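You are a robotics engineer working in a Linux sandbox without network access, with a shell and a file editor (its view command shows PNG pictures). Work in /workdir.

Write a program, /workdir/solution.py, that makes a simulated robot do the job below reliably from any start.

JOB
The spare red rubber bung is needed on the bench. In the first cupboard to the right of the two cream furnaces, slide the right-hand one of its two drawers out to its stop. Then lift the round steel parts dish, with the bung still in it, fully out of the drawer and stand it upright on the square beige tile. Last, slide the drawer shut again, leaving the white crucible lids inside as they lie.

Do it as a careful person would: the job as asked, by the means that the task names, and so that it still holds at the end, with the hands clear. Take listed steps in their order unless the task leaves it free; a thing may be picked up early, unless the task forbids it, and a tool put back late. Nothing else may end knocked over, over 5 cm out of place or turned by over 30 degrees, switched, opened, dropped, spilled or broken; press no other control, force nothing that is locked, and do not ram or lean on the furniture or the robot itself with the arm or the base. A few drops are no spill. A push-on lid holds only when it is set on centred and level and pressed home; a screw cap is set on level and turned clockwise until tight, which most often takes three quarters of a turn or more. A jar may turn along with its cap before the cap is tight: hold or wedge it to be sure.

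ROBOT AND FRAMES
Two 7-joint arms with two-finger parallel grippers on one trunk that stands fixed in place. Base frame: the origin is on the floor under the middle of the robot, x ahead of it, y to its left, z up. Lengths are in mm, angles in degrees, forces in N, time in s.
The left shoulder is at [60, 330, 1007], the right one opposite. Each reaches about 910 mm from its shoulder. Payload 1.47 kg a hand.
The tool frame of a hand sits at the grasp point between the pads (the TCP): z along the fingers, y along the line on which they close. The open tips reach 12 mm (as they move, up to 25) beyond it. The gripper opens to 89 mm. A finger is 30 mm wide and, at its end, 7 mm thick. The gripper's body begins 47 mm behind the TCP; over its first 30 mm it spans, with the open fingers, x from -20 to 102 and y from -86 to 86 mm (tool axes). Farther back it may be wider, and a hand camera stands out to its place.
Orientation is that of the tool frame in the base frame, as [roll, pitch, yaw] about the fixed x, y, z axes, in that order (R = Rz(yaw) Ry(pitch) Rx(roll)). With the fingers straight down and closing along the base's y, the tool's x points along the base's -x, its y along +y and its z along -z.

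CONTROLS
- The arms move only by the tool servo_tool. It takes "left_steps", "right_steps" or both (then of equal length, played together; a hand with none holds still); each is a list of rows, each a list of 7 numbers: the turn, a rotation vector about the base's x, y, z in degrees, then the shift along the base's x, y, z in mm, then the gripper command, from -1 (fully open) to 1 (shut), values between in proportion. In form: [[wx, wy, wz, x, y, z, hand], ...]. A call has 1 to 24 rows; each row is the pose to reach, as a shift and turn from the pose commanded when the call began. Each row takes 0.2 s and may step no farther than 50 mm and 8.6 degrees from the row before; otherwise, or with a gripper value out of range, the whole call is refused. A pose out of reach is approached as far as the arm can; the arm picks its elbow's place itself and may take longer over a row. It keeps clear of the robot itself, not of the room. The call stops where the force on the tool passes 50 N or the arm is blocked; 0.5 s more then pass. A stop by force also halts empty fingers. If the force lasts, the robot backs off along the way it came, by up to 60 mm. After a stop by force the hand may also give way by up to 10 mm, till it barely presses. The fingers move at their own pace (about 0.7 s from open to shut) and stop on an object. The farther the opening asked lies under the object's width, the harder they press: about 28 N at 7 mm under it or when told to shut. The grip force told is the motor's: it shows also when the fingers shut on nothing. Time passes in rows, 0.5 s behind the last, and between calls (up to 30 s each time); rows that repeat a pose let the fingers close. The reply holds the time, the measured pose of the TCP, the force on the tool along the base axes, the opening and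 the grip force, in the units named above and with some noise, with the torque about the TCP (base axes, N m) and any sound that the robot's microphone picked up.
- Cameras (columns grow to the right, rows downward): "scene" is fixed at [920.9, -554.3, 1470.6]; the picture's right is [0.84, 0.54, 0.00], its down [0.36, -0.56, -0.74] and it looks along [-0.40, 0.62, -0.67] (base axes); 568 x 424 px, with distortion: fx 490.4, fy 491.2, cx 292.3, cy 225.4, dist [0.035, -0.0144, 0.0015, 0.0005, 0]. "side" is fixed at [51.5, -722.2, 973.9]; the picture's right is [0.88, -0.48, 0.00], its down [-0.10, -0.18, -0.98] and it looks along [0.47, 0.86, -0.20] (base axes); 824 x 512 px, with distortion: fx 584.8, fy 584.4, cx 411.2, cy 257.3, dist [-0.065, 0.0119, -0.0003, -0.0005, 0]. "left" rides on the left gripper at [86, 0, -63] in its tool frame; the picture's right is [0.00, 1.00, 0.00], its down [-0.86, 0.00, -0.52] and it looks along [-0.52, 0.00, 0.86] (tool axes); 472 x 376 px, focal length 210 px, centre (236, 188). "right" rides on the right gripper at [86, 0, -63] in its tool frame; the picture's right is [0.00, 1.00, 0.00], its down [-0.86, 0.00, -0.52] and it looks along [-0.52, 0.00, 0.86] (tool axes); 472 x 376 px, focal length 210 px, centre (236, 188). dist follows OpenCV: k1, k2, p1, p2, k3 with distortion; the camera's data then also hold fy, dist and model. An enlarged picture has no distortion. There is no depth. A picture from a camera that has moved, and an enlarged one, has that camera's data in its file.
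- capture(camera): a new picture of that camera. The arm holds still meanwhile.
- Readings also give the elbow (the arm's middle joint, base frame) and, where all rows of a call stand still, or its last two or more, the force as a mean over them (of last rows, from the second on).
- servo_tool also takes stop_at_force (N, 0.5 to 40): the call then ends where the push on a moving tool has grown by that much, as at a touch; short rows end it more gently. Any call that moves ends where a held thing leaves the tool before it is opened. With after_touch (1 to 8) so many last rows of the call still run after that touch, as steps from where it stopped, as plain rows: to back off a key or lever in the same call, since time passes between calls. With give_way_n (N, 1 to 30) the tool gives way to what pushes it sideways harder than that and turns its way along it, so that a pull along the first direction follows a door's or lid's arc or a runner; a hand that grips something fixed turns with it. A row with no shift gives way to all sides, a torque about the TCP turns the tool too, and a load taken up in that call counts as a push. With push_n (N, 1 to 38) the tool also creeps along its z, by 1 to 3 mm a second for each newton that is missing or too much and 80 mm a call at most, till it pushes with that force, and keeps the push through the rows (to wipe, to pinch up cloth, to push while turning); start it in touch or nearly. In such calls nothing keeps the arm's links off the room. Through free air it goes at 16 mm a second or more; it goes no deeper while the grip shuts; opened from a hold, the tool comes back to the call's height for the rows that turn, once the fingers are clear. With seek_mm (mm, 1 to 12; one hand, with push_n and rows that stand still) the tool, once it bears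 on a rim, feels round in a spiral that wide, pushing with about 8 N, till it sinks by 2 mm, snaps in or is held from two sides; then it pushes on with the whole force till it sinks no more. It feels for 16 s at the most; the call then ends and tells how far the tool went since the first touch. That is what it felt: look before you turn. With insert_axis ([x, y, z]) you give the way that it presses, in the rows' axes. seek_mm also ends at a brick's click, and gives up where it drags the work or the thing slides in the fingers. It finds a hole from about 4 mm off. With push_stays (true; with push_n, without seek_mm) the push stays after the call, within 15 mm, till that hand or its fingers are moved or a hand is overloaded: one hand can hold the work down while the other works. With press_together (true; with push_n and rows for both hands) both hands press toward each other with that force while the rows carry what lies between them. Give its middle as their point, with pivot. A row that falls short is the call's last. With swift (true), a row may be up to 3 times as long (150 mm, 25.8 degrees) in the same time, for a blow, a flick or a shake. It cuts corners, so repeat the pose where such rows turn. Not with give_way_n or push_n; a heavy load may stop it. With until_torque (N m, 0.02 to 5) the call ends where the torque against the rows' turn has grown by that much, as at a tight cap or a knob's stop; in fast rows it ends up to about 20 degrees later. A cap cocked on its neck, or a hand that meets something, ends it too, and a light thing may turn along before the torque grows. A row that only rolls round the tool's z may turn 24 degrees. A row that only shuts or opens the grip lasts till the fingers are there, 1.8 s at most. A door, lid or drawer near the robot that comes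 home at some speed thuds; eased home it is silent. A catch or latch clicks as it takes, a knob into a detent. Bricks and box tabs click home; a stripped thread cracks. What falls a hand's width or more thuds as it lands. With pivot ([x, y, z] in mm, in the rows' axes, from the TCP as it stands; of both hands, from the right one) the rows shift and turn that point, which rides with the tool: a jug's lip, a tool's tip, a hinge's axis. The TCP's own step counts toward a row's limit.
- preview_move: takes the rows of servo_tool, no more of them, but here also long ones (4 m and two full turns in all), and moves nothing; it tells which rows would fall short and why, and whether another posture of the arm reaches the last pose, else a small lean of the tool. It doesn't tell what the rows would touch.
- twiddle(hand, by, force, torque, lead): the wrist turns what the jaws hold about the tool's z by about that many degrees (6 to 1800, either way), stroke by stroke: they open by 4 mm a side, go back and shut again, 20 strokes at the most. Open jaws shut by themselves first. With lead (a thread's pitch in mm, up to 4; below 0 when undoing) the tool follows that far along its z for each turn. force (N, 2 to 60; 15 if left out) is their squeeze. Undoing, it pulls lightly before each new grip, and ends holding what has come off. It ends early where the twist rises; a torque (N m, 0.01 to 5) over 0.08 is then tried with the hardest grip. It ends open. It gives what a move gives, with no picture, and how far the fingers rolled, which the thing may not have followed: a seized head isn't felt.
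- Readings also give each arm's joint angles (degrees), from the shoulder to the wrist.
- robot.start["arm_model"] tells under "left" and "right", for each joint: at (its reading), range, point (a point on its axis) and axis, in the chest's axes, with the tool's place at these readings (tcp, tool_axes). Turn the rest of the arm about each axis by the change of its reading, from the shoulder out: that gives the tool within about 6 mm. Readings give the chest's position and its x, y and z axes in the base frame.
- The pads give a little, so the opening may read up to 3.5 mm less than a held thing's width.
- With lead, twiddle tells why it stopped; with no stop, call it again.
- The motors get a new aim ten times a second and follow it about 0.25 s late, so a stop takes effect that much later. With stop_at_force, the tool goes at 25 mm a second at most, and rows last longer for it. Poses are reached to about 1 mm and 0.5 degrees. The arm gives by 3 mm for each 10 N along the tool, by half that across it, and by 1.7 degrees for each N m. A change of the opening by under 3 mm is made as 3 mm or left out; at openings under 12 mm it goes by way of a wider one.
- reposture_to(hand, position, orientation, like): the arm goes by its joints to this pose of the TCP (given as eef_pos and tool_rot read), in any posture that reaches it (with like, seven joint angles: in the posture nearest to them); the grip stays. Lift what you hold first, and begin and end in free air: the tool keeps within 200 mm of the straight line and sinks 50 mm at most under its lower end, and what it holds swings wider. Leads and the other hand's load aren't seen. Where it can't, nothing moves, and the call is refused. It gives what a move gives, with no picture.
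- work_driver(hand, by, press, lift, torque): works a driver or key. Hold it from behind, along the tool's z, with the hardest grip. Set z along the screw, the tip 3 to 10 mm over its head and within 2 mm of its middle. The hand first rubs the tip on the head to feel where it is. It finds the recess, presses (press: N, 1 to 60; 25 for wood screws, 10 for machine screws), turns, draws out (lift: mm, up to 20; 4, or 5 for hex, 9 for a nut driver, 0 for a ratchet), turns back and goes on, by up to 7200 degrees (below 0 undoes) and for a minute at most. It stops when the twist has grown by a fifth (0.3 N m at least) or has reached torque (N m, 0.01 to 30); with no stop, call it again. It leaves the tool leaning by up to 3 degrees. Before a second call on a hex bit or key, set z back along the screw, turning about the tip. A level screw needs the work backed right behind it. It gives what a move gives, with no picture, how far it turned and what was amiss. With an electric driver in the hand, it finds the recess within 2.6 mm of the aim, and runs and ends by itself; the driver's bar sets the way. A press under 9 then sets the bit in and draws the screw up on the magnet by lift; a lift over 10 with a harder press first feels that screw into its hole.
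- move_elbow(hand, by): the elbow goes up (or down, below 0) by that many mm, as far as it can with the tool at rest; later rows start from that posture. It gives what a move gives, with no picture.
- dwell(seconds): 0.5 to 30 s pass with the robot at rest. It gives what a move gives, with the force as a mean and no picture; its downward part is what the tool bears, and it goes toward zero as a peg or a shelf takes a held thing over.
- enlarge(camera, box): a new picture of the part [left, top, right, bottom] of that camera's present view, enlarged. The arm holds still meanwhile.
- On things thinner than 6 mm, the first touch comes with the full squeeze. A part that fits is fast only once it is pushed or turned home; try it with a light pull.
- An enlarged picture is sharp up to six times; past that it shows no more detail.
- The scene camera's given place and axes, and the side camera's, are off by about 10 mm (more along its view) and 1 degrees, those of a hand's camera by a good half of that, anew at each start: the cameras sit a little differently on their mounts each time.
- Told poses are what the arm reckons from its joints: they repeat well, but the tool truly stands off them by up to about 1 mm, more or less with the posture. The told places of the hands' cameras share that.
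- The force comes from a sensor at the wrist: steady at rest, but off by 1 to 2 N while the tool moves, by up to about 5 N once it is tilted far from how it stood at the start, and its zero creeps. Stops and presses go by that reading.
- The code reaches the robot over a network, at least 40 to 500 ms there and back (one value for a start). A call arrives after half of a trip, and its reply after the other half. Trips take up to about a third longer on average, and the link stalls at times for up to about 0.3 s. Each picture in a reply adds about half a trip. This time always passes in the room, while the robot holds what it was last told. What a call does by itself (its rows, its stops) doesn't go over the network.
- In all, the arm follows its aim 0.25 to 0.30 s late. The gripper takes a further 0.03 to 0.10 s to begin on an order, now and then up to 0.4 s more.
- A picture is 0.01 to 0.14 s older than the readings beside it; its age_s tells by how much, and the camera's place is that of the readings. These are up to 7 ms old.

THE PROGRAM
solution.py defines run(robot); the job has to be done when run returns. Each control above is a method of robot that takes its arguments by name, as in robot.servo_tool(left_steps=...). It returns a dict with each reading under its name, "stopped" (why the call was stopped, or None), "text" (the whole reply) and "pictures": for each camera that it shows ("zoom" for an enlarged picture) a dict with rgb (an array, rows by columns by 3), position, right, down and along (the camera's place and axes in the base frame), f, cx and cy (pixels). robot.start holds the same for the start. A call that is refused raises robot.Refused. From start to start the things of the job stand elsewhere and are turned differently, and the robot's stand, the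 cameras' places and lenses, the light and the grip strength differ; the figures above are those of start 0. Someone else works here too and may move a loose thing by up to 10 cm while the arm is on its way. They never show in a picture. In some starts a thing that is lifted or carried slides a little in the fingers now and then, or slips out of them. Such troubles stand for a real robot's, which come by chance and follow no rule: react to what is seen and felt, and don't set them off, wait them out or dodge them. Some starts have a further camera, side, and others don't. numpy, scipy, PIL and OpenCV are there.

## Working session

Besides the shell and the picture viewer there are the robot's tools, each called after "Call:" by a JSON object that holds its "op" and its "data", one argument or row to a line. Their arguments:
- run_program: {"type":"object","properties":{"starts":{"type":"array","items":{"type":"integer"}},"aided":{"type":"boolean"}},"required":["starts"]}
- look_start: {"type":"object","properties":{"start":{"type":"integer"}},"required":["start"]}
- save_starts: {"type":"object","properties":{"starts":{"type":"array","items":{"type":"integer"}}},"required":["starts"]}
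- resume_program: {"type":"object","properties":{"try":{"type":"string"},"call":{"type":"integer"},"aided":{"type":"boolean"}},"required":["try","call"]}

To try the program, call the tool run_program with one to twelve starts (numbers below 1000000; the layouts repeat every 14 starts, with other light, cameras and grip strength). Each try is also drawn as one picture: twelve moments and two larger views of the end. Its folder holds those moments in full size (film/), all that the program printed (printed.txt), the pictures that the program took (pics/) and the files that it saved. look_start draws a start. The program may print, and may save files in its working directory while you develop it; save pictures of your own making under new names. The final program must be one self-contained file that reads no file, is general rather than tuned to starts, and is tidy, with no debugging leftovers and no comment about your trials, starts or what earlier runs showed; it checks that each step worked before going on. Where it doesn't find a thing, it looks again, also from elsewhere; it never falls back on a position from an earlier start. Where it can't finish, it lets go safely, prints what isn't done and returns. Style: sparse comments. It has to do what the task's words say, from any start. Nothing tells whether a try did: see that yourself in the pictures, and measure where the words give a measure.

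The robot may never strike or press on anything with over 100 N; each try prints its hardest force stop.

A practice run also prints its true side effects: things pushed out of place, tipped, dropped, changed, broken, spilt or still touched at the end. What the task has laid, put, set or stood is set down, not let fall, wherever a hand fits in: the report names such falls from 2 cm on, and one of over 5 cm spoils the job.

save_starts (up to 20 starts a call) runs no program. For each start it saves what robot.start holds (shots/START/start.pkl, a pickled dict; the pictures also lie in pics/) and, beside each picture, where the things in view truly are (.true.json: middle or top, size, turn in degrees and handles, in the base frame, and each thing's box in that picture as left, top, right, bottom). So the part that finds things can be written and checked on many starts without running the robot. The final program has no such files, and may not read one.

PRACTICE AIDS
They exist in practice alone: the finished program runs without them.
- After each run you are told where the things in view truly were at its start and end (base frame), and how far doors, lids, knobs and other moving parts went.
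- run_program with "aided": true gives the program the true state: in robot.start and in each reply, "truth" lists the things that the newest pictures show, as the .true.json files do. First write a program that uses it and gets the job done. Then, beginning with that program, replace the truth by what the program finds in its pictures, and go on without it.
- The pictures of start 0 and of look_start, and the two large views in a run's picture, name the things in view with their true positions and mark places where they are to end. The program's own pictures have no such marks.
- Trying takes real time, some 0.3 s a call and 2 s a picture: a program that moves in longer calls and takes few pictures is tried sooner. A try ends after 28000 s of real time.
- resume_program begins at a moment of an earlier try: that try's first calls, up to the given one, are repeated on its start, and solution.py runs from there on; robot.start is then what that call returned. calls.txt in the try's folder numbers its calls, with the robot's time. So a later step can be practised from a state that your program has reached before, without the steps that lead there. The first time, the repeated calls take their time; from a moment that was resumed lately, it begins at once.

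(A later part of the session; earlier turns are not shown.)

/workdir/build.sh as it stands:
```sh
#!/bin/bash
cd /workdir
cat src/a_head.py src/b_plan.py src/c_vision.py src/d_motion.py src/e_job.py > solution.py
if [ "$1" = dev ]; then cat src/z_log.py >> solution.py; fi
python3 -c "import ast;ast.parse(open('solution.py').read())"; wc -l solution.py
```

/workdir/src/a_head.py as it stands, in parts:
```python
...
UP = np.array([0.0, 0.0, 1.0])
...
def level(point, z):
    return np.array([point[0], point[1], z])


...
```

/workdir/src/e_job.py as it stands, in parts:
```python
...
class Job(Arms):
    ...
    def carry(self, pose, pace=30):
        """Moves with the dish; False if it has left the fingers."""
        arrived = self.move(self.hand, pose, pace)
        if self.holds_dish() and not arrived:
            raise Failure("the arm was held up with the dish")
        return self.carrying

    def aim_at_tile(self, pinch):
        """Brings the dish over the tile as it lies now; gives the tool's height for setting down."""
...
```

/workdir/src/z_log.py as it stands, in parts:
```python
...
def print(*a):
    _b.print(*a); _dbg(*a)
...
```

```bash
cd /workdir && ./build.sh && wc -l solution.py && awk 'length>110 {print FILENAME": "FNR": "length}' solution.py && sed -n 1,330p solution.py
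```

```text
1044 solution.py
1044 solution.py
solution.py: 1001: 113
"""Open the drawer, stand the dish with the bung on the tile, shut the drawer.

Lengths are in mm and angles in degrees. The bench frame has its origin under the
handle of the shut drawer and faces into the bench.
"""
import contextlib
import itertools

import cv2
import numpy as np
from scipy import ndimage
from scipy.optimize import least_squares
from scipy.spatial.transform import Rotation

HANDS = ("left", "right")
UP = np.array([0.0, 0.0, 1.0])
FULL_OPENING = 89.0
LENS = np.array([86.0, 0.0, -63.0])
LENS_AXES = np.array([[0.0, 1.0, 0.0], [-0.857, 0.0, -0.515], [-0.515, 0.0, 0.857]])

# Sizes of the furniture and of the things.
BENCH_Z, SLAB_Z, EDGE_N, FURNACE_Z = 788.0, 750.0, 15.0, 878.0
BAR_Z, BAR_RADIUS, BAR_HALF, BEND = 598.0, 10.5, 64.0, 18.0
FRONT_N, FRONT_THICK, FRONT_TOP, FRONT_HALF = 42.0, 18.0, 676.0, 197.0
FLOOR_Z, WALL_TOP, INNER_HALF, TRAVEL = 537.0, 646.0, 174.0, 360.0
TILE_SIDE, TILE_Z = 150.0, 800.0
DISH_RADIUS, DISH_FOOT, DISH_HEIGHT, DISH_SLOPE = 42.0, 34.0, 34.0, 13.0
BUNG_TOP = 30.0
PAIR_SPACING = 397.0  # between the handles of one cupboard; it is wider from cupboard to cupboard

# The robot's plate keeps a hand from following the handle all the way, so beyond
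# this much the drawer is slid by the top edge of its front.
HANDOVER = 160.0
CARRY_Z = TILE_Z + 35


class Failure(Exception):
    pass


def other_hand(hand):
    return HANDS[hand == "left"]


def unit(v):
    v = np.asarray(v, float)
    return v / np.linalg.norm(v)


def turn(axis, degrees):
    return Rotation.from_rotvec(unit(axis) * degrees, degrees=True).as_matrix()


def heading(degrees):
    return turn(UP, degrees)[:, 0]


def azimuth(v):
    return np.degrees(np.arctan2(v[1], v[0]))


def tool_axes(z, y):
    return np.column_stack([np.cross(y, z), y, z])


def gaze(bearing, tilt=0.0):
    """The tool's axes when its camera faces a bearing and the fingers rise toward it by tilt."""
    side = heading(bearing + 90)
    return turn(side, -tilt) @ tool_axes(-UP, side)


def level(point, z):
    return np.array([point[0], point[1], z])


def apart(a, b):
    return float(np.hypot(a[0] - b[0], a[1] - b[1]))


def fingertip(width):
    """How far the fingers reach beyond the TCP at this opening."""
    return 25 - 13 * (width / FULL_OPENING) ** 2.5


def first_found(candidates, what):
    for candidate in candidates:
        if candidate is not None:
            return candidate
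    raise Failure(f"{what} wasn't found")


class Frame:
    """A level frame: n along its facing, t to the left of that, z the height over the floor."""

    def __init__(self, origin, facing):
        self.origin = level(origin, 0.0)
        self.facing = facing
        self.axes = turn(UP, facing)
        self.n, self.t = self.axes[:, 0], self.axes[:, 1]

    def at(self, n, t, z):
        return self.origin + np.stack(np.broadcast_arrays(n, t, z), -1) @ self.axes.T

    def local(self, points):
        return (points - self.origin) @ self.axes


# ---------------------------------------------------------------- arm model

HAND_BALLS = np.array([  # x, y, z, radius in the tool frame; the first two follow the fingers
    [0, 22, -45, 22], [0, -22, -45, 22], [0, 32, -70, 26], [0, -32, -70, 26],
    [0, 22, -112, 38], [0, -22, -112, 38], [0, 0, -160, 42], [0, 0, -205, 42], [0, 0, -247, 46],
    [86, 0, -63, 24], [58, 0, -105, 16], [-55, 0, -105, 36]], float)
ARM_RADII = [85, 95, 70, 62, 55, 58, 52]
ROBOT_BOXES = np.array([
    [[-130, -460, 680], [160, 460, 740]], [[-120, -30, 740], [-70, 30, 1800]],
    [[-90, -90, 0], [90, 90, 680]], [[0, 270, 740], [120, 390, 1010]],
    [[0, -390, 740], [120, -270, 1010]]], float)


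def box_distance(points, boxes):
    lo, hi = boxes[:, 0], boxes[:, 1]
    d = np.maximum(lo - points[..., None, :], points[..., None, :] - hi)
    return (np.linalg.norm(np.maximum(d, 0), axis=-1) + np.minimum(d.max(-1), 0)).min(-1)


class Chain:
    """Kinematics of one arm, for many postures at once."""

    def __init__(self, start, hand):
        model = start["arm_model"][hand]
        chest, axes = np.array(start["chest position"]), np.array(start["chest axes"])
        self.at, self.range = np.array(model["at"]), np.array(model["range"])
        self.points = chest + np.array(model["point"]) @ axes
        self.axes = np.array([unit(a) for a in np.array(model["axis"]) @ axes])
        self.tcp = chest + np.array(model["tcp"]) @ axes
        self.tool = Rotation.from_matrix((np.array(model["tool_axes"]) @ axes).T).as_matrix()
        self.shoulder = self.points[0]

    def forward(self, q):
        rot, shift = np.tile(np.eye(3), (len(q), 1, 1)), np.zeros((len(q), 3))
        points, axes = [], []
        for j in range(7):
            points.append(rot @ self.points[j] + shift)
            axes.append(rot @ self.axes[j])
            angle = np.radians(q[:, j] - self.at[j])
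            rot = rot @ Rotation.from_rotvec(np.outer(angle, self.axes[j])).as_matrix()
            shift = points[-1] - rot @ self.points[j]
        return rot @ self.tcp + shift, rot @ self.tool, np.stack(points, 1), np.stack(axes, 1)

    def step(self, q, position, rot):
        """The least joint motion toward a pose, which is how the servo moves."""
        tcp, tool, points, axes = self.forward(q)
        twist = Rotation.from_matrix(rot @ tool.transpose(0, 2, 1)).as_rotvec()
        error = np.hstack([(position - tcp) / 1000, twist])
        jac = np.concatenate([np.cross(axes, tcp[:, None] - points) / 1000, axes], 2)
        gram = jac.transpose(0, 2, 1) @ jac + 1e-4 * np.eye(6)
        move = (jac @ np.linalg.solve(gram, error[..., None]))[..., 0]
        return q + np.clip(np.degrees(move), -30, 30)

    def balls(self, q, opening):
        """Centres and radii of balls that cover the arm and the hand."""
        tcp, tool, points, axes = self.forward(q)
        shoulder, elbow, wrist = points[:, 0], points[:, 3], points[:, 4]
        knee = wrist + axes[:, 4] * np.sum((elbow - wrist) * axes[:, 4], 1, keepdims=True)
        arm = [(shoulder + elbow) / 2, elbow, knee, (2 * knee + wrist) / 3,
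               (knee + 2 * wrist) / 3, wrist, (wrist + points[:, 6]) / 2]
        local = HAND_BALLS[:, :3].copy()
        local[:2, 1] += [opening / 2, -opening / 2]
        hand = tcp[:, None] + local @ tool.transpose(0, 2, 1)
        return np.concatenate([np.stack(arm, 1), hand], 1), np.r_[ARM_RADII, HAND_BALLS[:, 3]]


class Room:
    """What the arms have to keep clear of."""

    def __init__(self, bench, furnace_t):
        self.bench, self.furnace_t = bench, furnace_t

    def boxes(self, out):
        far, front, back = 3000.0, FRONT_N - out, FRONT_N + FRONT_THICK - out
        return np.array([
            [[FRONT_N, -far, 0], [far, far, SLAB_Z]],
            [[EDGE_N, -far, SLAB_Z], [far, far, BENCH_Z + 12]],
            [[-BAR_RADIUS, 300, 0], [far, far, BAR_Z + BAR_RADIUS]],
            [[-BAR_RADIUS, -far, 0], [far, -300, BAR_Z + BAR_RADIUS]],
            [[95, self.furnace_t - 10, 0], [far, far, 1600]],
            [[20, self.furnace_t + 20, 0], [far, far, 1200]],
            [[260, -far, 0], [far, -260, 880]],
            [[690, -far, 0], [far, far, far]],
            [[front, -FRONT_HALF, 515], [back, FRONT_HALF, FRONT_TOP]],
            [[front, -INNER_HALF, 515], [far, INNER_HALF, FLOOR_Z + 13]],
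            [[front, INNER_HALF, 515], [far, INNER_HALF + 10, WALL_TOP]],
            [[front, -INNER_HALF - 10, 515], [far, -INNER_HALF, WALL_TOP]],
            [[front, -INNER_HALF, 515], [back + 10, INNER_HALF, WALL_TOP]]])

    def clearance(self, centres, radii, out, other):
        room = box_distance(self.bench.local(centres), self.boxes(out)) - radii
        body = box_distance(centres[:, 2:], ROBOT_BOXES) - radii[2:]
        gaps = np.linalg.norm(centres[:, :, None] - other[0], axis=-1) - other[1]
        arms = gaps.min(-1) - radii - 10
        room[:, len(ARM_RADII):] += 10
        return np.minimum(room.min(1), np.minimum(body.min(1), arms.min(1)))


class Route:
    """A candidate list of poses (position, rotation) for a hand."""

    def __init__(self, poses, cost=0.0, opening=FULL_OPENING, pinch=None):
        self.poses, self.cost, self.opening, self.pinch = poses, cost, opening, pinch


def rehearse(chain, q0, routes, room, other, outs):
    """The cost of each route (infinite if it fails) when followed from the posture q0.

    outs tells how far the drawer is out at the start and at each pose.
    """
    count, opening = len(routes), max(route.opening for route in routes)
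    q, alive = np.tile(q0, (count, 1)), np.arange(count)
    gap, margin, jerk, effort = (np.full(count, v) for v in (1e3, 1e3, 0.0, 0.0))
    least_gap = min(10.0, room.clearance(*chain.balls(q[:1], opening), outs[0], other)[0] - 3)
    first_margin = np.minimum(q0 - chain.range[:, 0], chain.range[:, 1] - q0)
    credit = np.maximum(0, 25 - first_margin)
    for leg in range(len(routes[0].poses)):
        p1 = np.array([routes[i].poses[leg][0] for i in alive])
        r1 = np.array([routes[i].poses[leg][1] for i in alive])
        qa = q[alive]
        p0, r0 = chain.forward(qa)[:2]
        twist = Rotation.from_matrix(r1 @ r0.transpose(0, 2, 1)).as_rotvec()
        angle = np.degrees(np.linalg.norm(twist, axis=1))
        steps = int(max(np.linalg.norm(p1 - p0, axis=1).max() / 35, angle.max() / 10)) + 1
        for part in np.arange(1, steps + 1) / steps:
            p = p0 + (p1 - p0) * part
            r = Rotation.from_rotvec(twist * part).as_matrix() @ r0
            before, qa = qa, chain.step(chain.step(qa, p, r), p, r)
            out = outs[leg] + (outs[leg + 1] - outs[leg]) * part
            centres, radii = chain.balls(qa, opening)
            gap[alive] = np.minimum(gap[alive], room.clearance(centres, radii, out, other))
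            to_limit = np.minimum(qa - chain.range[:, 0], chain.range[:, 1] - qa)
            to_limit[:, 3] = np.minimum(to_limit[:, 3], qa[:, 3] - 22)  # the stretched elbow
            margin[alive] = np.minimum(margin[alive], (to_limit + credit * (leg < 2)).min(1))
            jerk[alive] = np.maximum(jerk[alive], np.abs(qa - before).max(1))
            effort[alive] += np.linalg.norm(qa - before, axis=1)
        q[alive] = qa
        reached = (np.linalg.norm(chain.forward(qa)[0] - p1, axis=1) < 2) & (angle < 170)
        alive = alive[reached & (gap[alive] > least_gap) & (margin[alive] > 10) & (jerk[alive] < 30)]
        if not len(alive):
            break
    cost = np.full(count, np.inf)
    twisted = np.maximum(0, np.abs(q[:, [2, 4]]) - [60, 70]).sum(1)
    total = (np.maximum(0, 45 - gap) ** 2 / 30 + np.maximum(0, 30 - margin) ** 2 / 12 + twisted / 2
             + np.maximum(0, jerk - 14) + effort / 60 + [r.cost for r in routes])
    cost[alive] = total[alive]
    return cost




# ---------------------------------------------------------------- seeing

# Least scores (0 to 1) at which an outline counts as seen.
CLEAR_RIM, CLEAR_TILE, HALF_HIDDEN_TILE, CLEAR_FINGERS = 0.4, 0.48, 0.37, 0.5


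def project(view, points):
    d = np.asarray(points, float) - view["position"]
    depth = np.maximum(d @ view["along"], 1e-3)
    return np.stack([view["cx"] + view["f"] * (d @ view["right"]) / depth,
                     view["cy"] + view["f"] * (d @ view["down"]) / depth], -1)


def rays(view, pixels):
    xy = (np.asarray(pixels, float) - [view["cx"], view["cy"]]) / view["f"]
    d = xy[..., :1] * view["right"] + xy[..., 1:] * view["down"] + view["along"]
    return d / np.linalg.norm(d, axis=-1, keepdims=True)


def on_level(view, pixels, z):
    d = rays(view, pixels)
    return view["position"] + d * (z - view["position"][2]) / np.minimum(d[..., 2:], -1e-3)


def sample(view, image, points):
    """The image's values where these points are seen; NaN outside the picture."""
    uv = project(view, points)
    return ndimage.map_coordinates(image, [uv[..., 1], uv[..., 0]], order=1, cval=np.nan)


def log_colours(view, blur=0.7):
    return np.log(cv2.GaussianBlur(view["rgb"].astype(np.float32), (0, 0), blur) + 8)


def brightness(view, blur=0.7):
    return log_colours(view, blur).mean(-1)


def blobs(mask, least):
    count, labels, stats, _ = cv2.connectedComponentsWithStats(mask.astype(np.uint8))
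    order = 1 + np.argsort(-stats[1:, cv2.CC_STAT_AREA])
    return [labels == k for k in order if stats[k, cv2.CC_STAT_AREA] >= least]


def pixels_of(mask):
    return np.argwhere(mask)[:, ::-1].astype(float)


def outline(mask):
    """The points between the pixels of a mask and their neighbours outside it."""
    mask = ndimage.binary_fill_holes(mask)
    return np.vstack([pixels_of(mask[:, 1:] != mask[:, :-1]) + [0.5, 0],
                      pixels_of(mask[1:] != mask[:-1]) + [0, 0.5]])


def grid(*spans):
    """Every combination of values from -reach to reach, for each (reach, step)."""
    axes = [np.arange(-reach, reach + 1e-6, step) for reach, step in spans]
    return np.stack(np.meshgrid(*axes), -1).reshape(-1, len(spans))


def find_bench(views):
    """The bench, from the line where its dark slab hides the bright fronts and floor."""
    facings, offsets = np.arange(-100, 101, 1.5), np.arange(150, 1000, 6.0)
    along = np.arange(-900, 901, 15.0)
    score = np.zeros((len(facings), len(offsets)))
    for view in views:
        light = brightness(view, 1.2)
        light = np.minimum(light, np.percentile(light, 60))
        for k, facing in enumerate(facings):
            points = (offsets[:, None, None] * heading(facing) + along[:, None] * heading(facing + 90))
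            seen = sample(view, light, points + SLAB_Z * UP)
```

```bash
cd /workdir && sed -n 330,700p solution.py
```

```text
            seen = sample(view, light, points + SLAB_Z * UP)
            before = ndimage.minimum_filter1d(np.nan_to_num(seen, nan=0), 3, 0, origin=1)
            behind = ndimage.maximum_filter1d(np.nan_to_num(seen, nan=9), 8, 0, origin=-4)
            score[k, 1:-1] += np.clip(before[:-2] - behind[2:], 0, 0.5).sum(1)
    k, j = np.unravel_index(score.argmax(), score.shape)
    if score[k, j] < 5:
        return None
    return Frame((offsets[j] - EDGE_N) * heading(facings[k]), facings[k])


def purple_mask(view):
    colours = log_colours(view)
    purple = colours[..., 2] - colours[..., 1]
    light = colours.mean(-1)
    return purple - np.median(purple[light > np.median(light)]) > 0.24


def handle_curve():
    """Points on the centre line of a handle, in its own bench frame."""
    angle = np.radians(np.arange(0, 91, 10))
    bend = [BEND, BAR_HALF - BEND] + BEND * np.column_stack([-np.cos(angle), np.sin(angle)])
    half = np.vstack([np.linspace([0, 1.5], [0, BAR_HALF - BEND - 3], 14), bend,
                      np.linspace([BEND + 3, BAR_HALF], [FRONT_N - 4, BAR_HALF], 5)])
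    return np.column_stack([np.vstack([half, half * [1, -1]]), np.full(2 * len(half), BAR_Z)])


def fit_handle(view, blob, guess, facing):
    """How far the blob's outline differs from a handle's (mm), and the middle of that handle."""
    curve, sight = handle_curve(), rays(view, outline(blob))

    def misfit(x):
        d = Frame(x, facing).at(*curve.T) - view["position"]
        return np.sqrt(np.maximum((d * d).sum(1) - (sight @ d.T) ** 2, 0)).min(1) - BAR_RADIUS

    fit = least_squares(misfit, guess[:2], loss="soft_l1", f_scale=1.0)
    return np.percentile(np.abs(fit.fun), 70), level(fit.x, BAR_Z)


def find_handles(view, bench):
    """The middles of the drawer handles that show whole."""
    found = []
    for blob in blobs(purple_mask(view), 60):
        points = bench.local(on_level(view, pixels_of(blob), BAR_Z))
        lo, hi = points.min(0), points.max(0)
        if 130 < hi[1] - lo[1] < 280 and hi[0] - lo[0] < 120 and -TRAVEL - 60 < lo[0] < 40:
            guesses = bench.at(lo[0] + BAR_RADIUS, (lo[1] + hi[1]) / 2 + np.array([-40, 0, 40]), 0)
            fits = [fit_handle(view, blob, guess, bench.facing) for guess in guesses]
            misfit, middle = min(fits, key=lambda fit: fit[0])
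            covered = sample(view, blob * 1.0, Frame(middle, bench.facing).at(*handle_curve().T)) > 0.5
            if misfit < 3 and covered.mean() > 0.8:
                found.append(middle)
    return found


def find_drawer(view, bench, furnace_t):
    """The bench frame at the right-hand drawer of the first cupboard right of the furnaces."""
    handles = [h for h in find_handles(view, bench) if abs(bench.local(h)[0]) < 45]
    for left, right in itertools.permutations(handles, 2):
        from_furnace = furnace_t - bench.local((left + right) / 2)[1]
        if abs((left - right) @ bench.t - PAIR_SPACING) < 40 and 0 < from_furnace < 2 * PAIR_SPACING:
            return Frame(right, azimuth(2 * unit(left - right) + bench.t) - 90)
    return None


def finger_edges(width):
    """Points along the outline of both fingertips as the hand's camera sees it (tool frame)."""
    tip = fingertip(width)
    corners = np.array([[15, 7, -16], [15, 7, 0], [15, 2, 0], [14, 0, -0.5], [-14, 0, -0.5], [-14, 0, -30]])
    pieces = [np.linspace(corners[k], corners[k + 1], 14)[1:-1] for k in (0, 1, 3, 4)]
    right = np.array(pieces) + [0, width / 2, tip]
    return np.concatenate([right, right[:, ::-1] * [1, -1, 1]])


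def find_lens_shift(view, width):
    """How far a hand's camera sits off its told place (tool frame), by the fingertips; and a score."""
    light = brightness(view)
    own = dict(view, position=LENS, right=LENS_AXES[0], down=LENS_AXES[1], along=LENS_AXES[2])
    edges = finger_edges(width)
    run = np.gradient(project(own, edges), axis=1)
    outward = (run[..., ::-1] * [-1, 1] / np.linalg.norm(run, axis=-1, keepdims=True)).reshape(-1, 2)
    toward = unit(edges[[1, 5]].mean((0, 1)) - LENS)
    axes = np.array([LENS_AXES[0], np.cross(toward, LENS_AXES[0]), toward])
    best = np.zeros(3)
    for across, along, reach in (((14, 1), (30, 3), 1.8), ((1.5, 0.15), (5, 0.4), 1.0)):
        shifts = best + grid(across, across, along) @ axes
        uv = project(own, edges.reshape(-1, 3) - shifts[:, None])
        outer, inner = (ndimage.map_coordinates(light, (uv + k * outward).T[::-1], order=1)
                        for k in (reach, -reach))
        score = np.tanh((outer - inner) / 0.8).mean(0)
        best = shifts[score.argmax()]
    return best, score.max()


def find_bung(view):
    """The pixels of the bung's lit face, or None."""
    colours = log_colours(view, 1.0)
    hue = colours[..., 0] - colours[..., 1]
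    hue -= np.median(hue)
    red = np.where(hue > 0.35, hue * np.exp(colours[..., 0]), 0)
    peak = ndimage.minimum_filter(red, 4).max()
    found = blobs(red > 0.7 * peak, 25) if peak > 15 else []
    return pixels_of(found[0]) if found else None


def fit_rim(view, near, reach):
    """The foot of the upright dish within reach of a point, by its bright rim, or None."""
    light = brightness(view, 0.6)
    spokes = np.array([heading(a) for a in range(0, 360, 6)])
    centre = near + (DISH_HEIGHT - 1) * UP
    for span in ((reach, 1.0), (1, 0.2)):
        centres = centre + np.pad(grid(span, span), ((0, 0), (0, 1)))
        inner, rim, outer = (sample(view, light, centres[:, None] + (DISH_RADIUS + d) * spokes)
                             for d in (-5, -1.7, 1.8))
        ridge = 0.7 * np.tanh((rim - inner) / 0.2) + 0.3 * np.tanh((rim - outer) / 0.2)
        score = np.nan_to_num(ridge).mean(1)
        centre = centres[score.argmax()]
    return level(centre, near[2]) if score.max() > CLEAR_RIM else None


def find_dish(view, surface):
    """The feet of the upright dish and of the bung in it; surface gives the height under a point."""
    pixels = find_bung(view)
    for z in (TILE_Z, BENCH_Z, FLOOR_Z):
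        if pixels is not None and z < view["position"][2] - 80:
            bung = level(on_level(view, pixels, z + BUNG_TOP).mean(0), z)
            dish = fit_rim(view, bung, 25) if surface(bung) == z else None
            if dish is not None:
                return dish, bung
    return None


def find_tile(view, bench, near, reach, least):
    """The frame of the tile within reach of a point, by the straight edges of a pale square."""
    step = 2.0
    half = int(TILE_SIDE / 2 / step)
    span = np.arange(-reach - TILE_SIDE, reach + TILE_SIDE, step)
    light = brightness(view)
    best = None, least
    for yaw in np.arange(0, 90, 2.0):
        frame = Frame(near, yaw)
        points = frame.at(span[:, None], span, TILE_Z)
        plan = sample(view, light, points)
        plan[bench.local(points)[..., 0] < EDGE_N + 5] = np.nan
        score = 0
        for axis in (0, 1):
            rise = np.roll(plan, -2, axis) - np.roll(plan, 2, axis)
            skew = np.abs(np.roll(plan, -2, 1 - axis) - np.roll(plan, 2, 1 - axis))
            for sign in (1, -1):
                edge = np.tanh(np.fmax(sign * rise - 2 * skew - 0.05, 0) / 0.3)
                side = ndimage.uniform_filter1d(edge, 2 * half, 1 - axis)
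                score = score + np.roll(side, sign * half, axis) / 4
        score[np.hypot(span[:, None], span) > reach] = 0
        peak = np.unravel_index(score.argmax(), score.shape)
        if score[peak] > best[1]:
            best = Frame(points[peak], yaw), score[peak]
    return best[0]


def find_furnace(view, bench):
    """The t of the furnaces' right side: a long pale wall over the dark gap between its feet."""
    t = bench.local(view["position"])[1] + np.arange(0, 1200, 5.0)
    seen = sample(view, brightness(view), bench.at(np.arange(230, 480, 10.0)[:, None], t, FURNACE_Z))
    profile = np.median(seen, 0)
    step = np.nan_to_num([profile[k + 2:k + 40].min() - profile[k - 8:k - 1].max()
                          for k in range(8, len(t) - 40)])
    return t[8 + step.argmax()] if step.max() > 0.23 else None
# ---------------------------------------------------------------- moving

class Arms:
    """The robot's controls, with moves rehearsed on the arm model first."""

    def __init__(self, robot):
        self.robot, self.state = robot, robot.start
        self.chains = {h: Chain(robot.start, h) for h in HANDS}
        self.opening = {h: FULL_OPENING for h in HANDS}
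        self.lens = {h: (np.zeros(3), 0.0) for h in HANDS}
        self.room = None
        self.out = 0.0

    def reading(self, hand, name):
        return np.array(self.state[f"{hand}_{name}"], float)

    def pose(self, hand):
        rot = Rotation.from_euler("xyz", self.reading(hand, "tool_rot"), degrees=True)
        return self.reading(hand, "eef_pos"), rot.as_matrix()

    def width(self, hand):
        return float(self.reading(hand, "width"))

    def send(self, hand, motions, **options):
        grip = 1 - 2 * self.opening[hand] / FULL_OPENING
        rows = [[*map(float, m), grip] for m in motions]
        self.state = self.robot.servo_tool(**{f"{hand}_steps": rows}, **options)
        return not self.state["stopped"]

    def set_opening(self, hand, opening):
        self.opening[hand] = float(opening)
        self.send(hand, [np.zeros(6)])
        return self.width(hand)

    def shift(self, hand, offset, pace, twist=np.zeros(3), **options):
        """Moves from the commanded pose, pace mm a row at most; False if it was stopped."""
        size = max(np.linalg.norm(offset) / pace, np.linalg.norm(twist) / min(8.0, pace / 4))
        rows = max(1, int(np.ceil(size)))
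        if "stop_at_force" in options:  # a second call would take the touch for its zero
            rows = min(rows, 24)
        stride = np.r_[twist, offset] / rows
        calls = -(-rows // 24)
        for part in np.array_split(np.arange(rows), calls):
            if not self.send(hand, np.outer(np.arange(1, len(part) + 1), stride), **options):
                return False
        return True

    def move(self, hand, pose, pace=35, **options):
        """Goes straight to a pose; False if it was stopped or fell short."""
        for tolerance in (1.0, 2.5):
            position, rot = self.pose(hand)
            offset = pose[0] - position
            twist = Rotation.from_matrix(pose[1] @ rot.T).as_rotvec(degrees=True)
            if np.linalg.norm(offset) < tolerance and np.linalg.norm(twist) < tolerance / 2:
                return True
            if not self.shift(hand, offset, pace, twist, **options):
                return False
        return np.linalg.norm(pose[0] - self.pose(hand)[0]) < 5

    def follow(self, hand, poses, pace=35):
        for pose in poses:
            if not self.move(hand, pose, pace):
                raise Failure(f"the {hand} arm was held up on its way")

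    def transits(self, hand, pose, heights):
        """Ways to get above a pose: up while the tool spins, then across."""
        position, rot = self.pose(hand)
        for z, spin in itertools.product(heights, (0, 100, -100)):
            yield [(level(position, max(position[2], z)), rot @ turn(UP, spin)),
                   (level(pose[0], max(pose[0][2], z)), pose[1])]

    def set_out(self, hand, route):
        """Follows the transit that a route begins with; the fingers adjust once the hand is up."""
        self.follow(hand, route.poses[:1])
        self.opening[hand] = route.opening
        self.follow(hand, route.poses[1:2])

    def ranked(self, hand, routes, outs=None):
        """The routes that can be followed from the present posture, the best first."""
        if not routes:
            return []
        idle = other_hand(hand)
        centres, radii = self.chains[idle].balls(self.reading(idle, "joint angles")[None], FULL_OPENING)
        outs = outs or [self.out] * (len(routes[0].poses) + 1)
        cost = rehearse(self.chains[hand], self.reading(hand, "joint angles"), routes,
                        self.room, (centres[0], radii), outs)
        return [routes[i] for i in np.argsort(cost) if np.isfinite(cost[i])]

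    def picture(self, hand):
        """A picture from a hand's camera, whose place is corrected once the fingertips show well."""
        self.state = {**self.state, **self.robot.capture(camera=hand)}
        view = dict(self.state["pictures"][hand])
        shift, clearness = self.lens[hand]
        if clearness < CLEAR_FINGERS + 0.1 and self.opening[hand] > 15:
            found = find_lens_shift(view, self.width(hand))
            if found[1] > max(clearness, CLEAR_FINGERS):
                self.lens[hand] = shift, clearness = found
        view["position"] = view["position"] + self.pose(hand)[1] @ shift
        return view

    def view_from(self, hand, stands):
        """A picture from the best of these (cost, pose), or None if none can be reached."""
        routes = [Route(way, cost) for cost, pose in stands for way in self.transits(hand, pose, [800])]
        for route in self.ranked(hand, routes)[:1]:
            self.set_out(hand, route)
            return self.picture(hand)
        return None


# ---------------------------------------------------------------- the job

DOWNWARD_LOOKS = [  # cost, how far the TCP stands short of the point, tilt
    (0, 25, 0), (3, -20, -25), (6, -90, -45), (10, -160, -45), (14, 150, 15), (40, 260, 30)]


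def finger_reach(lean):
    """How far the lowest corner of a shut finger lies under the TCP when it leans edgeways."""
    lean = np.radians(abs(lean))
    return fingertip(0) * np.cos(lean) + 15 * np.sin(lean)


class Pinch:
    """A hold on the dish's wall at a bearing; leaning along the rim lengthens the arm's reach."""

    def __init__(self, bearing, lean, side):
        self.bearing, self.lean = bearing, lean
        self.opening = 20 + abs(lean) / 12
        outward, slope = heading(bearing), np.radians(DISH_SLOPE)
        down = -UP * np.cos(slope) - outward * np.sin(slope)
        normal = outward * np.cos(slope) - UP * np.sin(slope)
        along_rim = np.cross(normal, down) * np.sign(lean) * min(6.0, abs(lean) / 5)
        rim = outward * (DISH_RADIUS - 3.5 - abs(lean) / 45) + UP * DISH_HEIGHT
        self.rot = turn(normal, lean) @ tool_axes(down, normal * side)
        self.offset = rim + down * (23 - finger_reach(lean)) - along_rim
        self.backing = -34 * down

    def pose(self, foot, spin=0.0, backed=False):
        """The tool's pose when the dish, turned by spin, has its foot there."""
        spun = turn(UP, spin)
        return foot + spun @ (self.offset + self.backing * backed), spun @ self.rot


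class Job(Arms):
    def __init__(self, robot):
        super().__init__(robot)
        self.hand = "left"
        self.tile = None
        self.anchored = False
        self.carrying = False
        self.shove = 0
        self.failed_bearings = []

    @property
    def bench(self):
        return self.room.bench

    def approach(self, make_routes, target):
        """Follows the best route up to its third pose; in the rest of it the drawer goes to target.

        Where there is none, it is tried from a fresh posture and then with the other hand.
        """
        for remedy in (None, None, self.reset_posture, self.change_hands):
            if remedy:
                remedy()
            hand, routes = self.hand, list(make_routes())
            outs = [self.out] * 5 + [target] * 3
            for route in self.ranked(hand, routes, outs)[:1]:
                self.set_out(hand, route)
                if self.ranked(hand, [Route(route.poses[2:], opening=route.opening)], outs[2:]):
                    self.follow(hand, route.poses[2:3])
                    return route
        raise Failure("neither arm has a clear way")

    def reset_posture(self):
        self.park(self.hand)
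        self.state = self.robot.move_elbow(hand=self.hand, by=300)

    def change_hands(self):
        self.hand = other_hand(self.hand)
        self.reset_posture()

    def park(self, hand):
        """Takes a hand out of the way of the drawer, the tile and the other arm."""
        shoulder, outward = self.chains[hand].shoulder, 1 if hand == "left" else -1
        work = [self.bench.at(n, t, 0) for n in (-TRAVEL, -180, 0) for t in (-200, 0, 200)]
        work.append(self.chains[other_hand(hand)].shoulder)
        routes = []
        for angle, spin in itertools.product(range(0, 91, 15), (0, 60, 120)):
            place = level(shoulder + 330 * heading(outward * angle), 1060)
            crowding = max(0, 480 - min(apart(place, w) for w in work)) / 10
            pose = place, gaze(outward * (angle + spin))
            routes += [Route(way, crowding) for way in self.transits(hand, pose, (900, 1060))]
        for route in self.ranked(hand, routes)[:1]:
            self.set_out(hand, route)

    # -- looking round

    def glances(self):
        """Pictures of both hands, at first as they stand, then turned on the spot."""
        yield [self.robot.start["pictures"][hand] for hand in HANDS]
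        for _ in range(3):
            for hand in HANDS:
                unwinding = -np.sign(self.reading(hand, "joint angles")[6]) * (1 if hand == "left" else -1)
                self.shift(hand, 20 * UP, 35, 35 * unwinding * UP)
            yield [self.picture(hand) for hand in HANDS]
```

```bash
cd /workdir && sed -n 700,1050p solution.py
```

```text
            yield [self.picture(hand) for hand in HANDS]

    def views_of_bench(self, t, looks):
        """Pictures from in front of the bench, for each (hand, sideways, swing, tilt) in turn."""
        bench = self.bench
        for hand, sideways, swing, tilt in looks:
            rot = gaze(bench.facing + swing, tilt)
            view = self.view_from(hand, [
                (abs(n + 200) / 20 + abs(dt) / 25, (bench.at(n, t + sideways + dt, z), rot))
                for n, dt, z in itertools.product((-120, -200, -280), (-200, -100, 0, 100), (1040, 1100))])
            if view:
                yield view

    def views_down_on(self, points):
        """Pictures from above, of each of these points in turn, each from a new place."""
        been = []
        for point in points:
            z = max(point[2] + 190, BENCH_Z + 40)
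            stands = []
            for bearing, (cost, back, tilt) in itertools.product(range(0, 360, 30), DOWNWARD_LOOKS):
                place = level(point - back * heading(bearing), z)
                cost += 30 * sum(apart(place, before) < 70 for before in been)
                stands.append((cost, (place, gaze(bearing, tilt))))
            view = self.view_from(self.hand, stands)
            if not view:
                self.reset_posture()
                view = self.view_from(self.hand, stands)
            if view:
                been.append(self.pose(self.hand)[0])
                yield view

    def survey(self):
        bench = first_found(map(find_bench, self.glances()), "the bench")
        t = bench.local(self.pose("left")[0])[1]
        self.room = Room(bench, t + 200)
        views = self.views_of_bench(t, [("left", 0, 40, 35), ("left", 100, 65, 35), ("left", -250, 25, 35),
                                        ("left", 350, 50, 35), ("right", -350, 30, 35)])
        furnace_t = first_found((find_furnace(view, bench) for view in views), "the furnace")
        self.room = Room(bench, furnace_t)
        seen = []
        for view in self.views_of_bench(furnace_t - 430, [("left", 0, 0, 25), ("left", 150, -15, 15),
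                                                          ("left", -150, 15, 15), ("right", -250, 20, 20)]):
            seen.append(view)
            drawer = find_drawer(view, bench, furnace_t)
            if drawer:
                break
        else:
            raise Failure("the drawer wasn't found")
        self.room = Room(drawer, furnace_t - bench.local(drawer.origin)[1])
        middle = drawer.at(320, 100, TILE_Z)
        views = itertools.chain(seen, self.views_down_on(drawer.at(250, t, TILE_Z) for t in (100, -150, 350)))
        self.tile = first_found((find_tile(v, drawer, middle, 450, CLEAR_TILE) for v in views), "the tile")
        self.hand = min(HANDS, key=lambda h: apart(self.tile.origin, self.chains[h].shoulder))
        self.park(other_hand(self.hand))

    # -- the drawer

    def see_handle(self, view):
        """The middle of the drawer's handle, from which it is also noted how far out it is."""
        for middle in find_handles(view, self.bench):
            if abs(self.bench.local(middle)[1]) < 60:
                if not self.anchored:
                    self.room.bench, self.anchored = Frame(middle, self.bench.facing), True
                self.out = -self.bench.local(middle)[0]
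                return middle
        return None

    def views_of_handle(self):
        """Pictures from where the hand is, then from farther back and from either side."""
        yield self.picture(self.hand)
        position, rot = self.pose(self.hand)
        back = position - 40 * rot[:, 2]
        for place in (back, back + 50 * self.bench.t, back - 50 * self.bench.t):
            there_and_back = Route([(place, rot), (position, rot)], opening=self.opening[self.hand])
            if self.ranked(self.hand, [there_and_back]):
                self.follow(self.hand, [(place, rot)])
                yield self.picture(self.hand)

    def locate_handle(self, views):
        return first_found(map(self.see_handle, views), "the drawer's handle")

    def handle_routes(self, target):
        bench = self.bench
        here, there = bench.at(-self.out, 0, BAR_Z), bench.at(-target, 0, BAR_Z)
        for tilt, swing, side in itertools.product((45, 52), (-40, -20, 0, 20, 40), (1, -1)):
            inward = turn(bench.t, tilt) @ bench.n
            across = np.cross(inward, bench.t)
            rot = tool_axes(turn(across, swing) @ inward, across * side)
            look = here - 90 * rot[:, 2]
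            for way in self.transits(self.hand, (look - 50 * bench.n, rot), (800, 900)):
                yield Route(way + [(look, rot), (here, rot), (there, rot), (there - 50 * rot[:, 2], rot)],
                            abs(swing) / 8, opening=42)

    def front_routes(self, target):
        bench, middle = self.bench, FRONT_N + FRONT_THICK / 2
        for t, lean, side in itertools.product((-120, -60, 0, 60, 120), (-30, 0, 30), (1, -1)):
            rot = turn(bench.n, lean) @ tool_axes(-UP, bench.n * side)
            z = FRONT_TOP - 23 + finger_reach(lean)
            here, there = bench.at(middle - self.out, t, z), bench.at(middle - target, t, z)
            for way in self.transits(self.hand, (here, rot), (780, 900)):
                yield Route(way + [(here + 35 * UP, rot), (here, rot), (there, rot), (there + 80 * UP, rot)],
                            abs(lean) / 8 + abs(t) / 40, opening=48)

    def slide_by_handle(self, target):
        route = self.approach(lambda: self.handle_routes(target), target)
        bar, rot = self.locate_handle(self.views_of_handle()), route.poses[2][1]
        self.follow(self.hand, [(bar - 45 * rot[:, 2], rot)])
        retreat = -(50 if target else 90) * rot[:, 2]
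        return self.grip_and_slide((bar - 4 * rot[:, 2], rot), 2 * BAR_RADIUS, target, retreat)

    def slide_by_front(self, target):
        route = self.approach(lambda: self.front_routes(target), target)
        if self.grip_and_slide(route.poses[3], FRONT_THICK, target, 80 * UP):
            return True
        self.locate_handle(self.views_down_on(self.bench.at(-self.out - 30, t, BAR_Z) for t in (0, 80, -80)))
        return False

    def grip_and_slide(self, pose, thickness, target, retreat):
        """Takes hold, slides the drawer and lets go; True if it got there with the hold kept."""
        hand, opening = self.hand, self.opening[self.hand]

        def holds():
            return abs(self.width(hand) - thickness) < 5

        done = self.move(hand, pose, 5, stop_at_force=6)
        if done:
            self.set_opening(hand, 0)
            done = holds() and self.slide_to(target) and holds()
            self.set_opening(hand, opening)
        self.shift(hand, retreat, 20)
        return done

    def slide(self, target, pace, **options):
        before = self.pose(self.hand)[0]
        free = self.shift(self.hand, self.bench.n * (self.out - target), pace, **options)
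        self.out -= (self.pose(self.hand)[0] - before) @ self.bench.n
        return free

    def slide_to(self, target):
        """Slides the held drawer; at the ends of its travel it is eased on and the stop is felt for."""
        way = np.sign(target - self.out)
        if way > 0 and self.out < 20:
            self.slide(30, 2)
        if 0 < target < TRAVEL:
            self.slide(target, 10, give_way_n=8)
            return abs(self.out - target) < 25
        if abs(target - self.out) > 35:
            self.slide(target - 24 * way, 10, give_way_n=8)
        self.slide(target - 2 * way, 1)
        met = not self.slide(target + (15 + self.shove) * way, 2, stop_at_force=self.shove)
        return met and (target - self.out) * way < 8

    def persist(self, action, target):
        for self.shove in (12, 22, 36):
            if action(target):
                return
        raise Failure("the drawer couldn't be slid")

    def open_drawer(self):
        self.persist(self.slide_by_handle, HANDOVER)
        self.persist(self.slide_by_front, TRAVEL)

    def shut_and_check(self, target):
        felt_home = self.slide_by_handle(target)
        self.locate_handle(self.views_of_handle())
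        return felt_home and self.out < 4

    def shut_drawer(self):
        self.persist(self.slide_by_front, HANDOVER)
        self.persist(self.shut_and_check, 0.0)

    def withdraw(self):
        self.park(self.hand)

    # -- the dish

    def off_tile_centre(self, point):
        return np.abs(self.tile.local(point)[:2]).max()

    def surface(self, point):
        if self.off_tile_centre(point) < TILE_SIDE / 2:
            return TILE_Z
        return BENCH_Z if self.bench.local(point)[0] > EDGE_N else FLOOR_Z

    def see_tile(self, view):
        tile = find_tile(view, self.bench, self.tile.origin, 160, HALF_HIDDEN_TILE)
        self.tile = tile or self.tile
        return tile

    def search_dish(self, hint):
        """The feet of the dish and of the bung, looked for at the hint first."""
        in_drawer = [self.bench.at(n - self.out, t, FLOOR_Z) for n, t in ((220, 0), (150, -90), (150, 90))]
        on_bench = [self.tile.origin, self.bench.at(120, 0, 0)]
        points = [hint, hint] + in_drawer + on_bench
        for view in self.views_down_on(level(p, self.surface(p)) for p in points):
            tile = self.see_tile(view) if view["position"][2] > TILE_Z + 130 else None
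            found = find_dish(view, self.surface)
            if found and (tile or found[0][2] == FLOOR_Z or apart(found[0], self.tile.origin) > 250):
                return found
        raise Failure("the dish wasn't found upright with the bung in it")

    def set_downs(self, pinch, fallback=False):
        """Ways to stand the dish on the tile, or else short of it: (cost, [pose above, pose down])."""
        homeward = azimuth(self.chains[self.hand].shoulder - self.tile.origin)
        spin = homeward - azimuth(pinch.offset - 247 * pinch.rot[:, 2])
        ways = [(0, 0), (30, 0), (-30, 0), (60, 0), (-60, 0), (0, 12), (0, 24)] + [(0, 160)] * fallback
        for swing, nearer in ways:
            foot = self.tile.origin + nearer * heading(homeward)
            if self.bench.local(foot)[0] > EDGE_N + DISH_RADIUS:
                heights = CARRY_Z, self.surface(foot)
                yield nearer * 1.2, [pinch.pose(level(foot, z), spin + swing) for z in heights]

    def dish_routes(self, dish, bung):
        picks = []
        for lean, side, bearing in itertools.product((0, 25, -25, 45, -45), (1, -1), range(0, 360, 20)):
            pinch = Pinch(bearing, lean, side)
            if lean and pinch.rot[2, 0] < 0:  # the camera would hang low
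                continue
            cost = 4 * max(0, (bung - dish) @ heading(bearing) - 2)
            cost += 15 * sum(heading(bearing) @ heading(b) > 0.8 for b in self.failed_bearings)
            hover = pinch.pose(dish, backed=True)
            for way in self.transits(self.hand, hover, (max(860, hover[0][2] + 30),)):
                picks.append(Route(way + [hover, pinch.pose(dish), pinch.pose(level(dish, CARRY_Z))],
                                   cost, pinch.opening, pinch))
        picks = self.ranked(self.hand, picks)
        distance = apart(self.tile.origin, self.chains[self.hand].shoulder)
        for lean in (0, 25, 45):
            stretch = max(0, distance - 720 - 1.7 * lean)
            for pick in [p for p in picks if abs(p.pinch.lean) == lean][:16]:
                for cost, poses in self.set_downs(pick.pinch):
                    cost += pick.cost + (lean + stretch) / 5
                    yield Route(pick.poses + poses, cost, pick.opening, pick.pinch)

    def holds_dish(self):
        self.carrying = 2 < self.width(self.hand) < 14
        return self.carrying

    def take_dish(self, dish, pinch):
        hand = self.hand
        dish = fit_rim(self.picture(hand), dish, 10)
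        if dish is not None:
            self.follow(hand, [pinch.pose(dish, backed=True)])
            self.move(hand, pinch.pose(dish), 4, stop_at_force=4)
            if np.linalg.norm(self.pose(hand)[0] - pinch.pose(dish)[0]) < 6:
                self.set_opening(hand, 0)
                if self.holds_dish():
                    return True
        self.failed_bearings.append(pinch.bearing)
        self.release(pinch)
        return False

    def carry(self, pose, pace=30):
        """Moves with the dish; False if it has left the fingers."""
        arrived = self.move(self.hand, pose, pace)
        if self.holds_dish() and not arrived:
            raise Failure("the arm was held up with the dish")
        return self.carrying

    def aim_at_tile(self, pinch):
        """Brings the dish over the tile as it lies now; gives the tool's height for setting down."""
        hand = self.hand
        for _ in range(5):
            position, rot = self.pose(hand)
            if not self.see_tile(self.picture(hand)):
                homeward = unit(level(self.chains[hand].shoulder - position, 0))
                if not self.carry((position + 25 * UP + 45 * homeward, rot)):
                    return None
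                continue
            routes = [Route(poses, cost + np.linalg.norm(poses[0][0] - position) / 3, pinch.opening)
                      for cost, poses in self.set_downs(pinch, fallback=True)]
            over, down = first_found(self.ranked(hand, routes), "a way to the tile").poses
            if not self.carry(over):
                return None
            if apart(over[0], position) < 110:
                return down[0][2]
        raise Failure("the tile wasn't found again")

    def lower(self, z):
        """Lowers the dish till it bears, which is expected with the tool at height z."""
        for force in (3, 5, 8):
            drop = self.pose(self.hand)[0][2] - z
            touched = not self.shift(self.hand, -(drop + 14) * UP, 2, stop_at_force=force)
            if touched and self.pose(self.hand)[0][2] < z + 5:
                break
        return touched

    def release(self, pinch):
        backing = self.pose(self.hand)[1] @ pinch.rot.T @ pinch.backing
        self.set_opening(self.hand, pinch.opening)
        self.carrying = False
        self.shift(self.hand, backing, 8)
        self.shift(self.hand, 40 * UP, 20)

    def bring_dish(self, dish, bung):
        """One go at standing the dish on the tile; gives where to look for it afterwards."""
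        route = self.approach(lambda: self.dish_routes(dish, bung), self.out)
        hand, pinch = self.hand, route.pinch
        if not self.take_dish(dish, pinch):
            return dish
        position, rot = self.pose(hand)
        z = None
        if (self.carry((position + 20 * UP, rot), 7) and self.carry((level(position, route.poses[4][0][2]), rot))
                and self.carry(route.poses[5])):
            z = self.aim_at_tile(pinch)
        if z is not None and not self.lower(z) and self.holds_dish():
            raise Failure("nothing was felt under the dish")
        position, rot = self.pose(hand)
        self.release(pinch)
        return position - rot @ pinch.rot.T @ pinch.offset

    def move_dish(self):
        dish, bung = self.search_dish(self.bench.at(220 - self.out, 0, FLOOR_Z))
        for _ in range(6):
            dish, bung = self.search_dish(self.bring_dish(dish, bung))
            if self.off_tile_centre(dish) < TILE_SIDE / 2 - DISH_FOOT - 4:
                return
        raise Failure("the dish couldn't be brought onto the tile")

    def let_go_safely(self):
        """Sets down the dish if it is held, opens a shut hand and draws it back."""
        hand = self.hand
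        if self.carrying:
            position = self.pose(hand)[0]
            self.shift(hand, -(position[2] - self.surface(position) - 15) * UP, 4, stop_at_force=4)
        if self.opening[hand] == 0:
            self.set_opening(hand, self.width(hand) + 16)
            self.shift(hand, 60 * (UP if self.carrying else -self.pose(hand)[1][:, 2]), 10, stop_at_force=10)


def run(robot):
    job = Job(robot)
    steps = [("finding the drawer and the tile", job.survey),
             ("opening the drawer", job.open_drawer),
             ("standing the dish on the tile", job.move_dish),
             ("shutting the drawer", job.shut_drawer),
             ("drawing the hand back", job.withdraw)]
    for k, (_, step) in enumerate(steps):
        try:
            step()
        except (Failure, robot.Refused) as trouble:
            print(f"Not done: {', '.join(name for name, _ in steps[k:])} ({trouble}).")
            with contextlib.suppress(robot.Refused):
                job.let_go_safely()
            return
    print("The dish stands on the tile with the bung in it, and the drawer is shut.")
```

```bash
cd /workdir && cat build.sh && python3 - <<'E'
import re
p='src/e_job.py'
s=open(p).read()
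old='''        z = None
        if (self.carry((position + 20 * UP, rot), 7) and self.carry((level(position, route.poses[4][0][2]), rot))
                and self.carry(route.poses[5])):
            z = self.aim_at_tile(pinch)
'''
new='''        lifted = level(position, route.poses[4][0][2]), rot
        z = None
        if self.carry((position + 20 * UP, rot), 7) and self.carry(lifted) and self.carry(route.poses[5]):
            z = self.aim_at_tile(pinch)
'''
assert old in s
open(p,'w').write(s.replace(old,new))
for f in ['a_head','b_plan','c_vision','d_motion','e_job']:
    t=open(f'src/{f}.py').read()
    print(f, repr(t[:12]), repr(t[-12:]))
E
grep -n "find_tile" fake.py
```

```text
#!/bin/bash
cd /workdir
cat src/a_head.py src/b_plan.py src/c_vision.py src/d_motion.py src/e_job.py > solution.py
if [ "$1" = dev ]; then cat src/z_log.py >> solution.py; fi
python3 -c "import ast;ast.parse(open('solution.py').read())"; wc -l solution.py
a_head '"""Open the ' 'self.axes\n\n\n'
b_plan '# ----------' 'turn cost\n\n\n'
c_vision '\n\n# --------' '3 else None\n'
d_motion '# ----------' 'return None\n'
e_job '\n\n# --------' ' is shut.")\n'
100:        find_tile=lambda v,b,near,reach:(Frame(W['tile'],20) if seen(v,G['level'](W['tile'],800),15) and G['apart'](near,W['tile'])<reach else None))
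```

```bash
cd /workdir && python3 - <<'E'
import re
parts=['a_head','b_plan','c_vision','d_motion','e_job']
for k,f in enumerate(parts):
    t=open(f'src/{f}.py').read().strip('\n')+'\n'
    if k: t='\n\n'+t
    open(f'src/{f}.py','w').write(t)
E
sed -i 's/find_tile=lambda v,b,near,reach:/find_tile=lambda v,b,near,reach,least=0:/' fake.py
./build.sh && grep -n -B3 -A2 '^# -----' solution.py | head -50; awk 'length>110' solution.py; python3 -m pyflakes solution.py 2>&1 | head; timeout 400 python3 fake.py known 0 4 2 2>&1 | tail -20
```

```text
1044 solution.py
105-        return (points - self.origin) @ self.axes
106-
107-
108:# ---------------------------------------------------------------- arm model
109-
110-HAND_BALLS = np.array([  # x, y, z, radius in the tool frame; the first two follow the fingers
--
254-    return cost
255-
256-
257:# ---------------------------------------------------------------- seeing
258-
259-# Least scores (0 to 1) at which an outline counts as seen.
--
493-    return t[8 + step.argmax()] if step.max() > 0.23 else None
494-
495-
496:# ---------------------------------------------------------------- moving
497-
498-class Arms:
--
602-        return None
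603-
604-
605:# ---------------------------------------------------------------- the job
606-
607-DOWNWARD_LOOKS = [  # cost, how far the TCP stands short of the point, tilt
python3.13: No module named pyflakes
4 of 4
```

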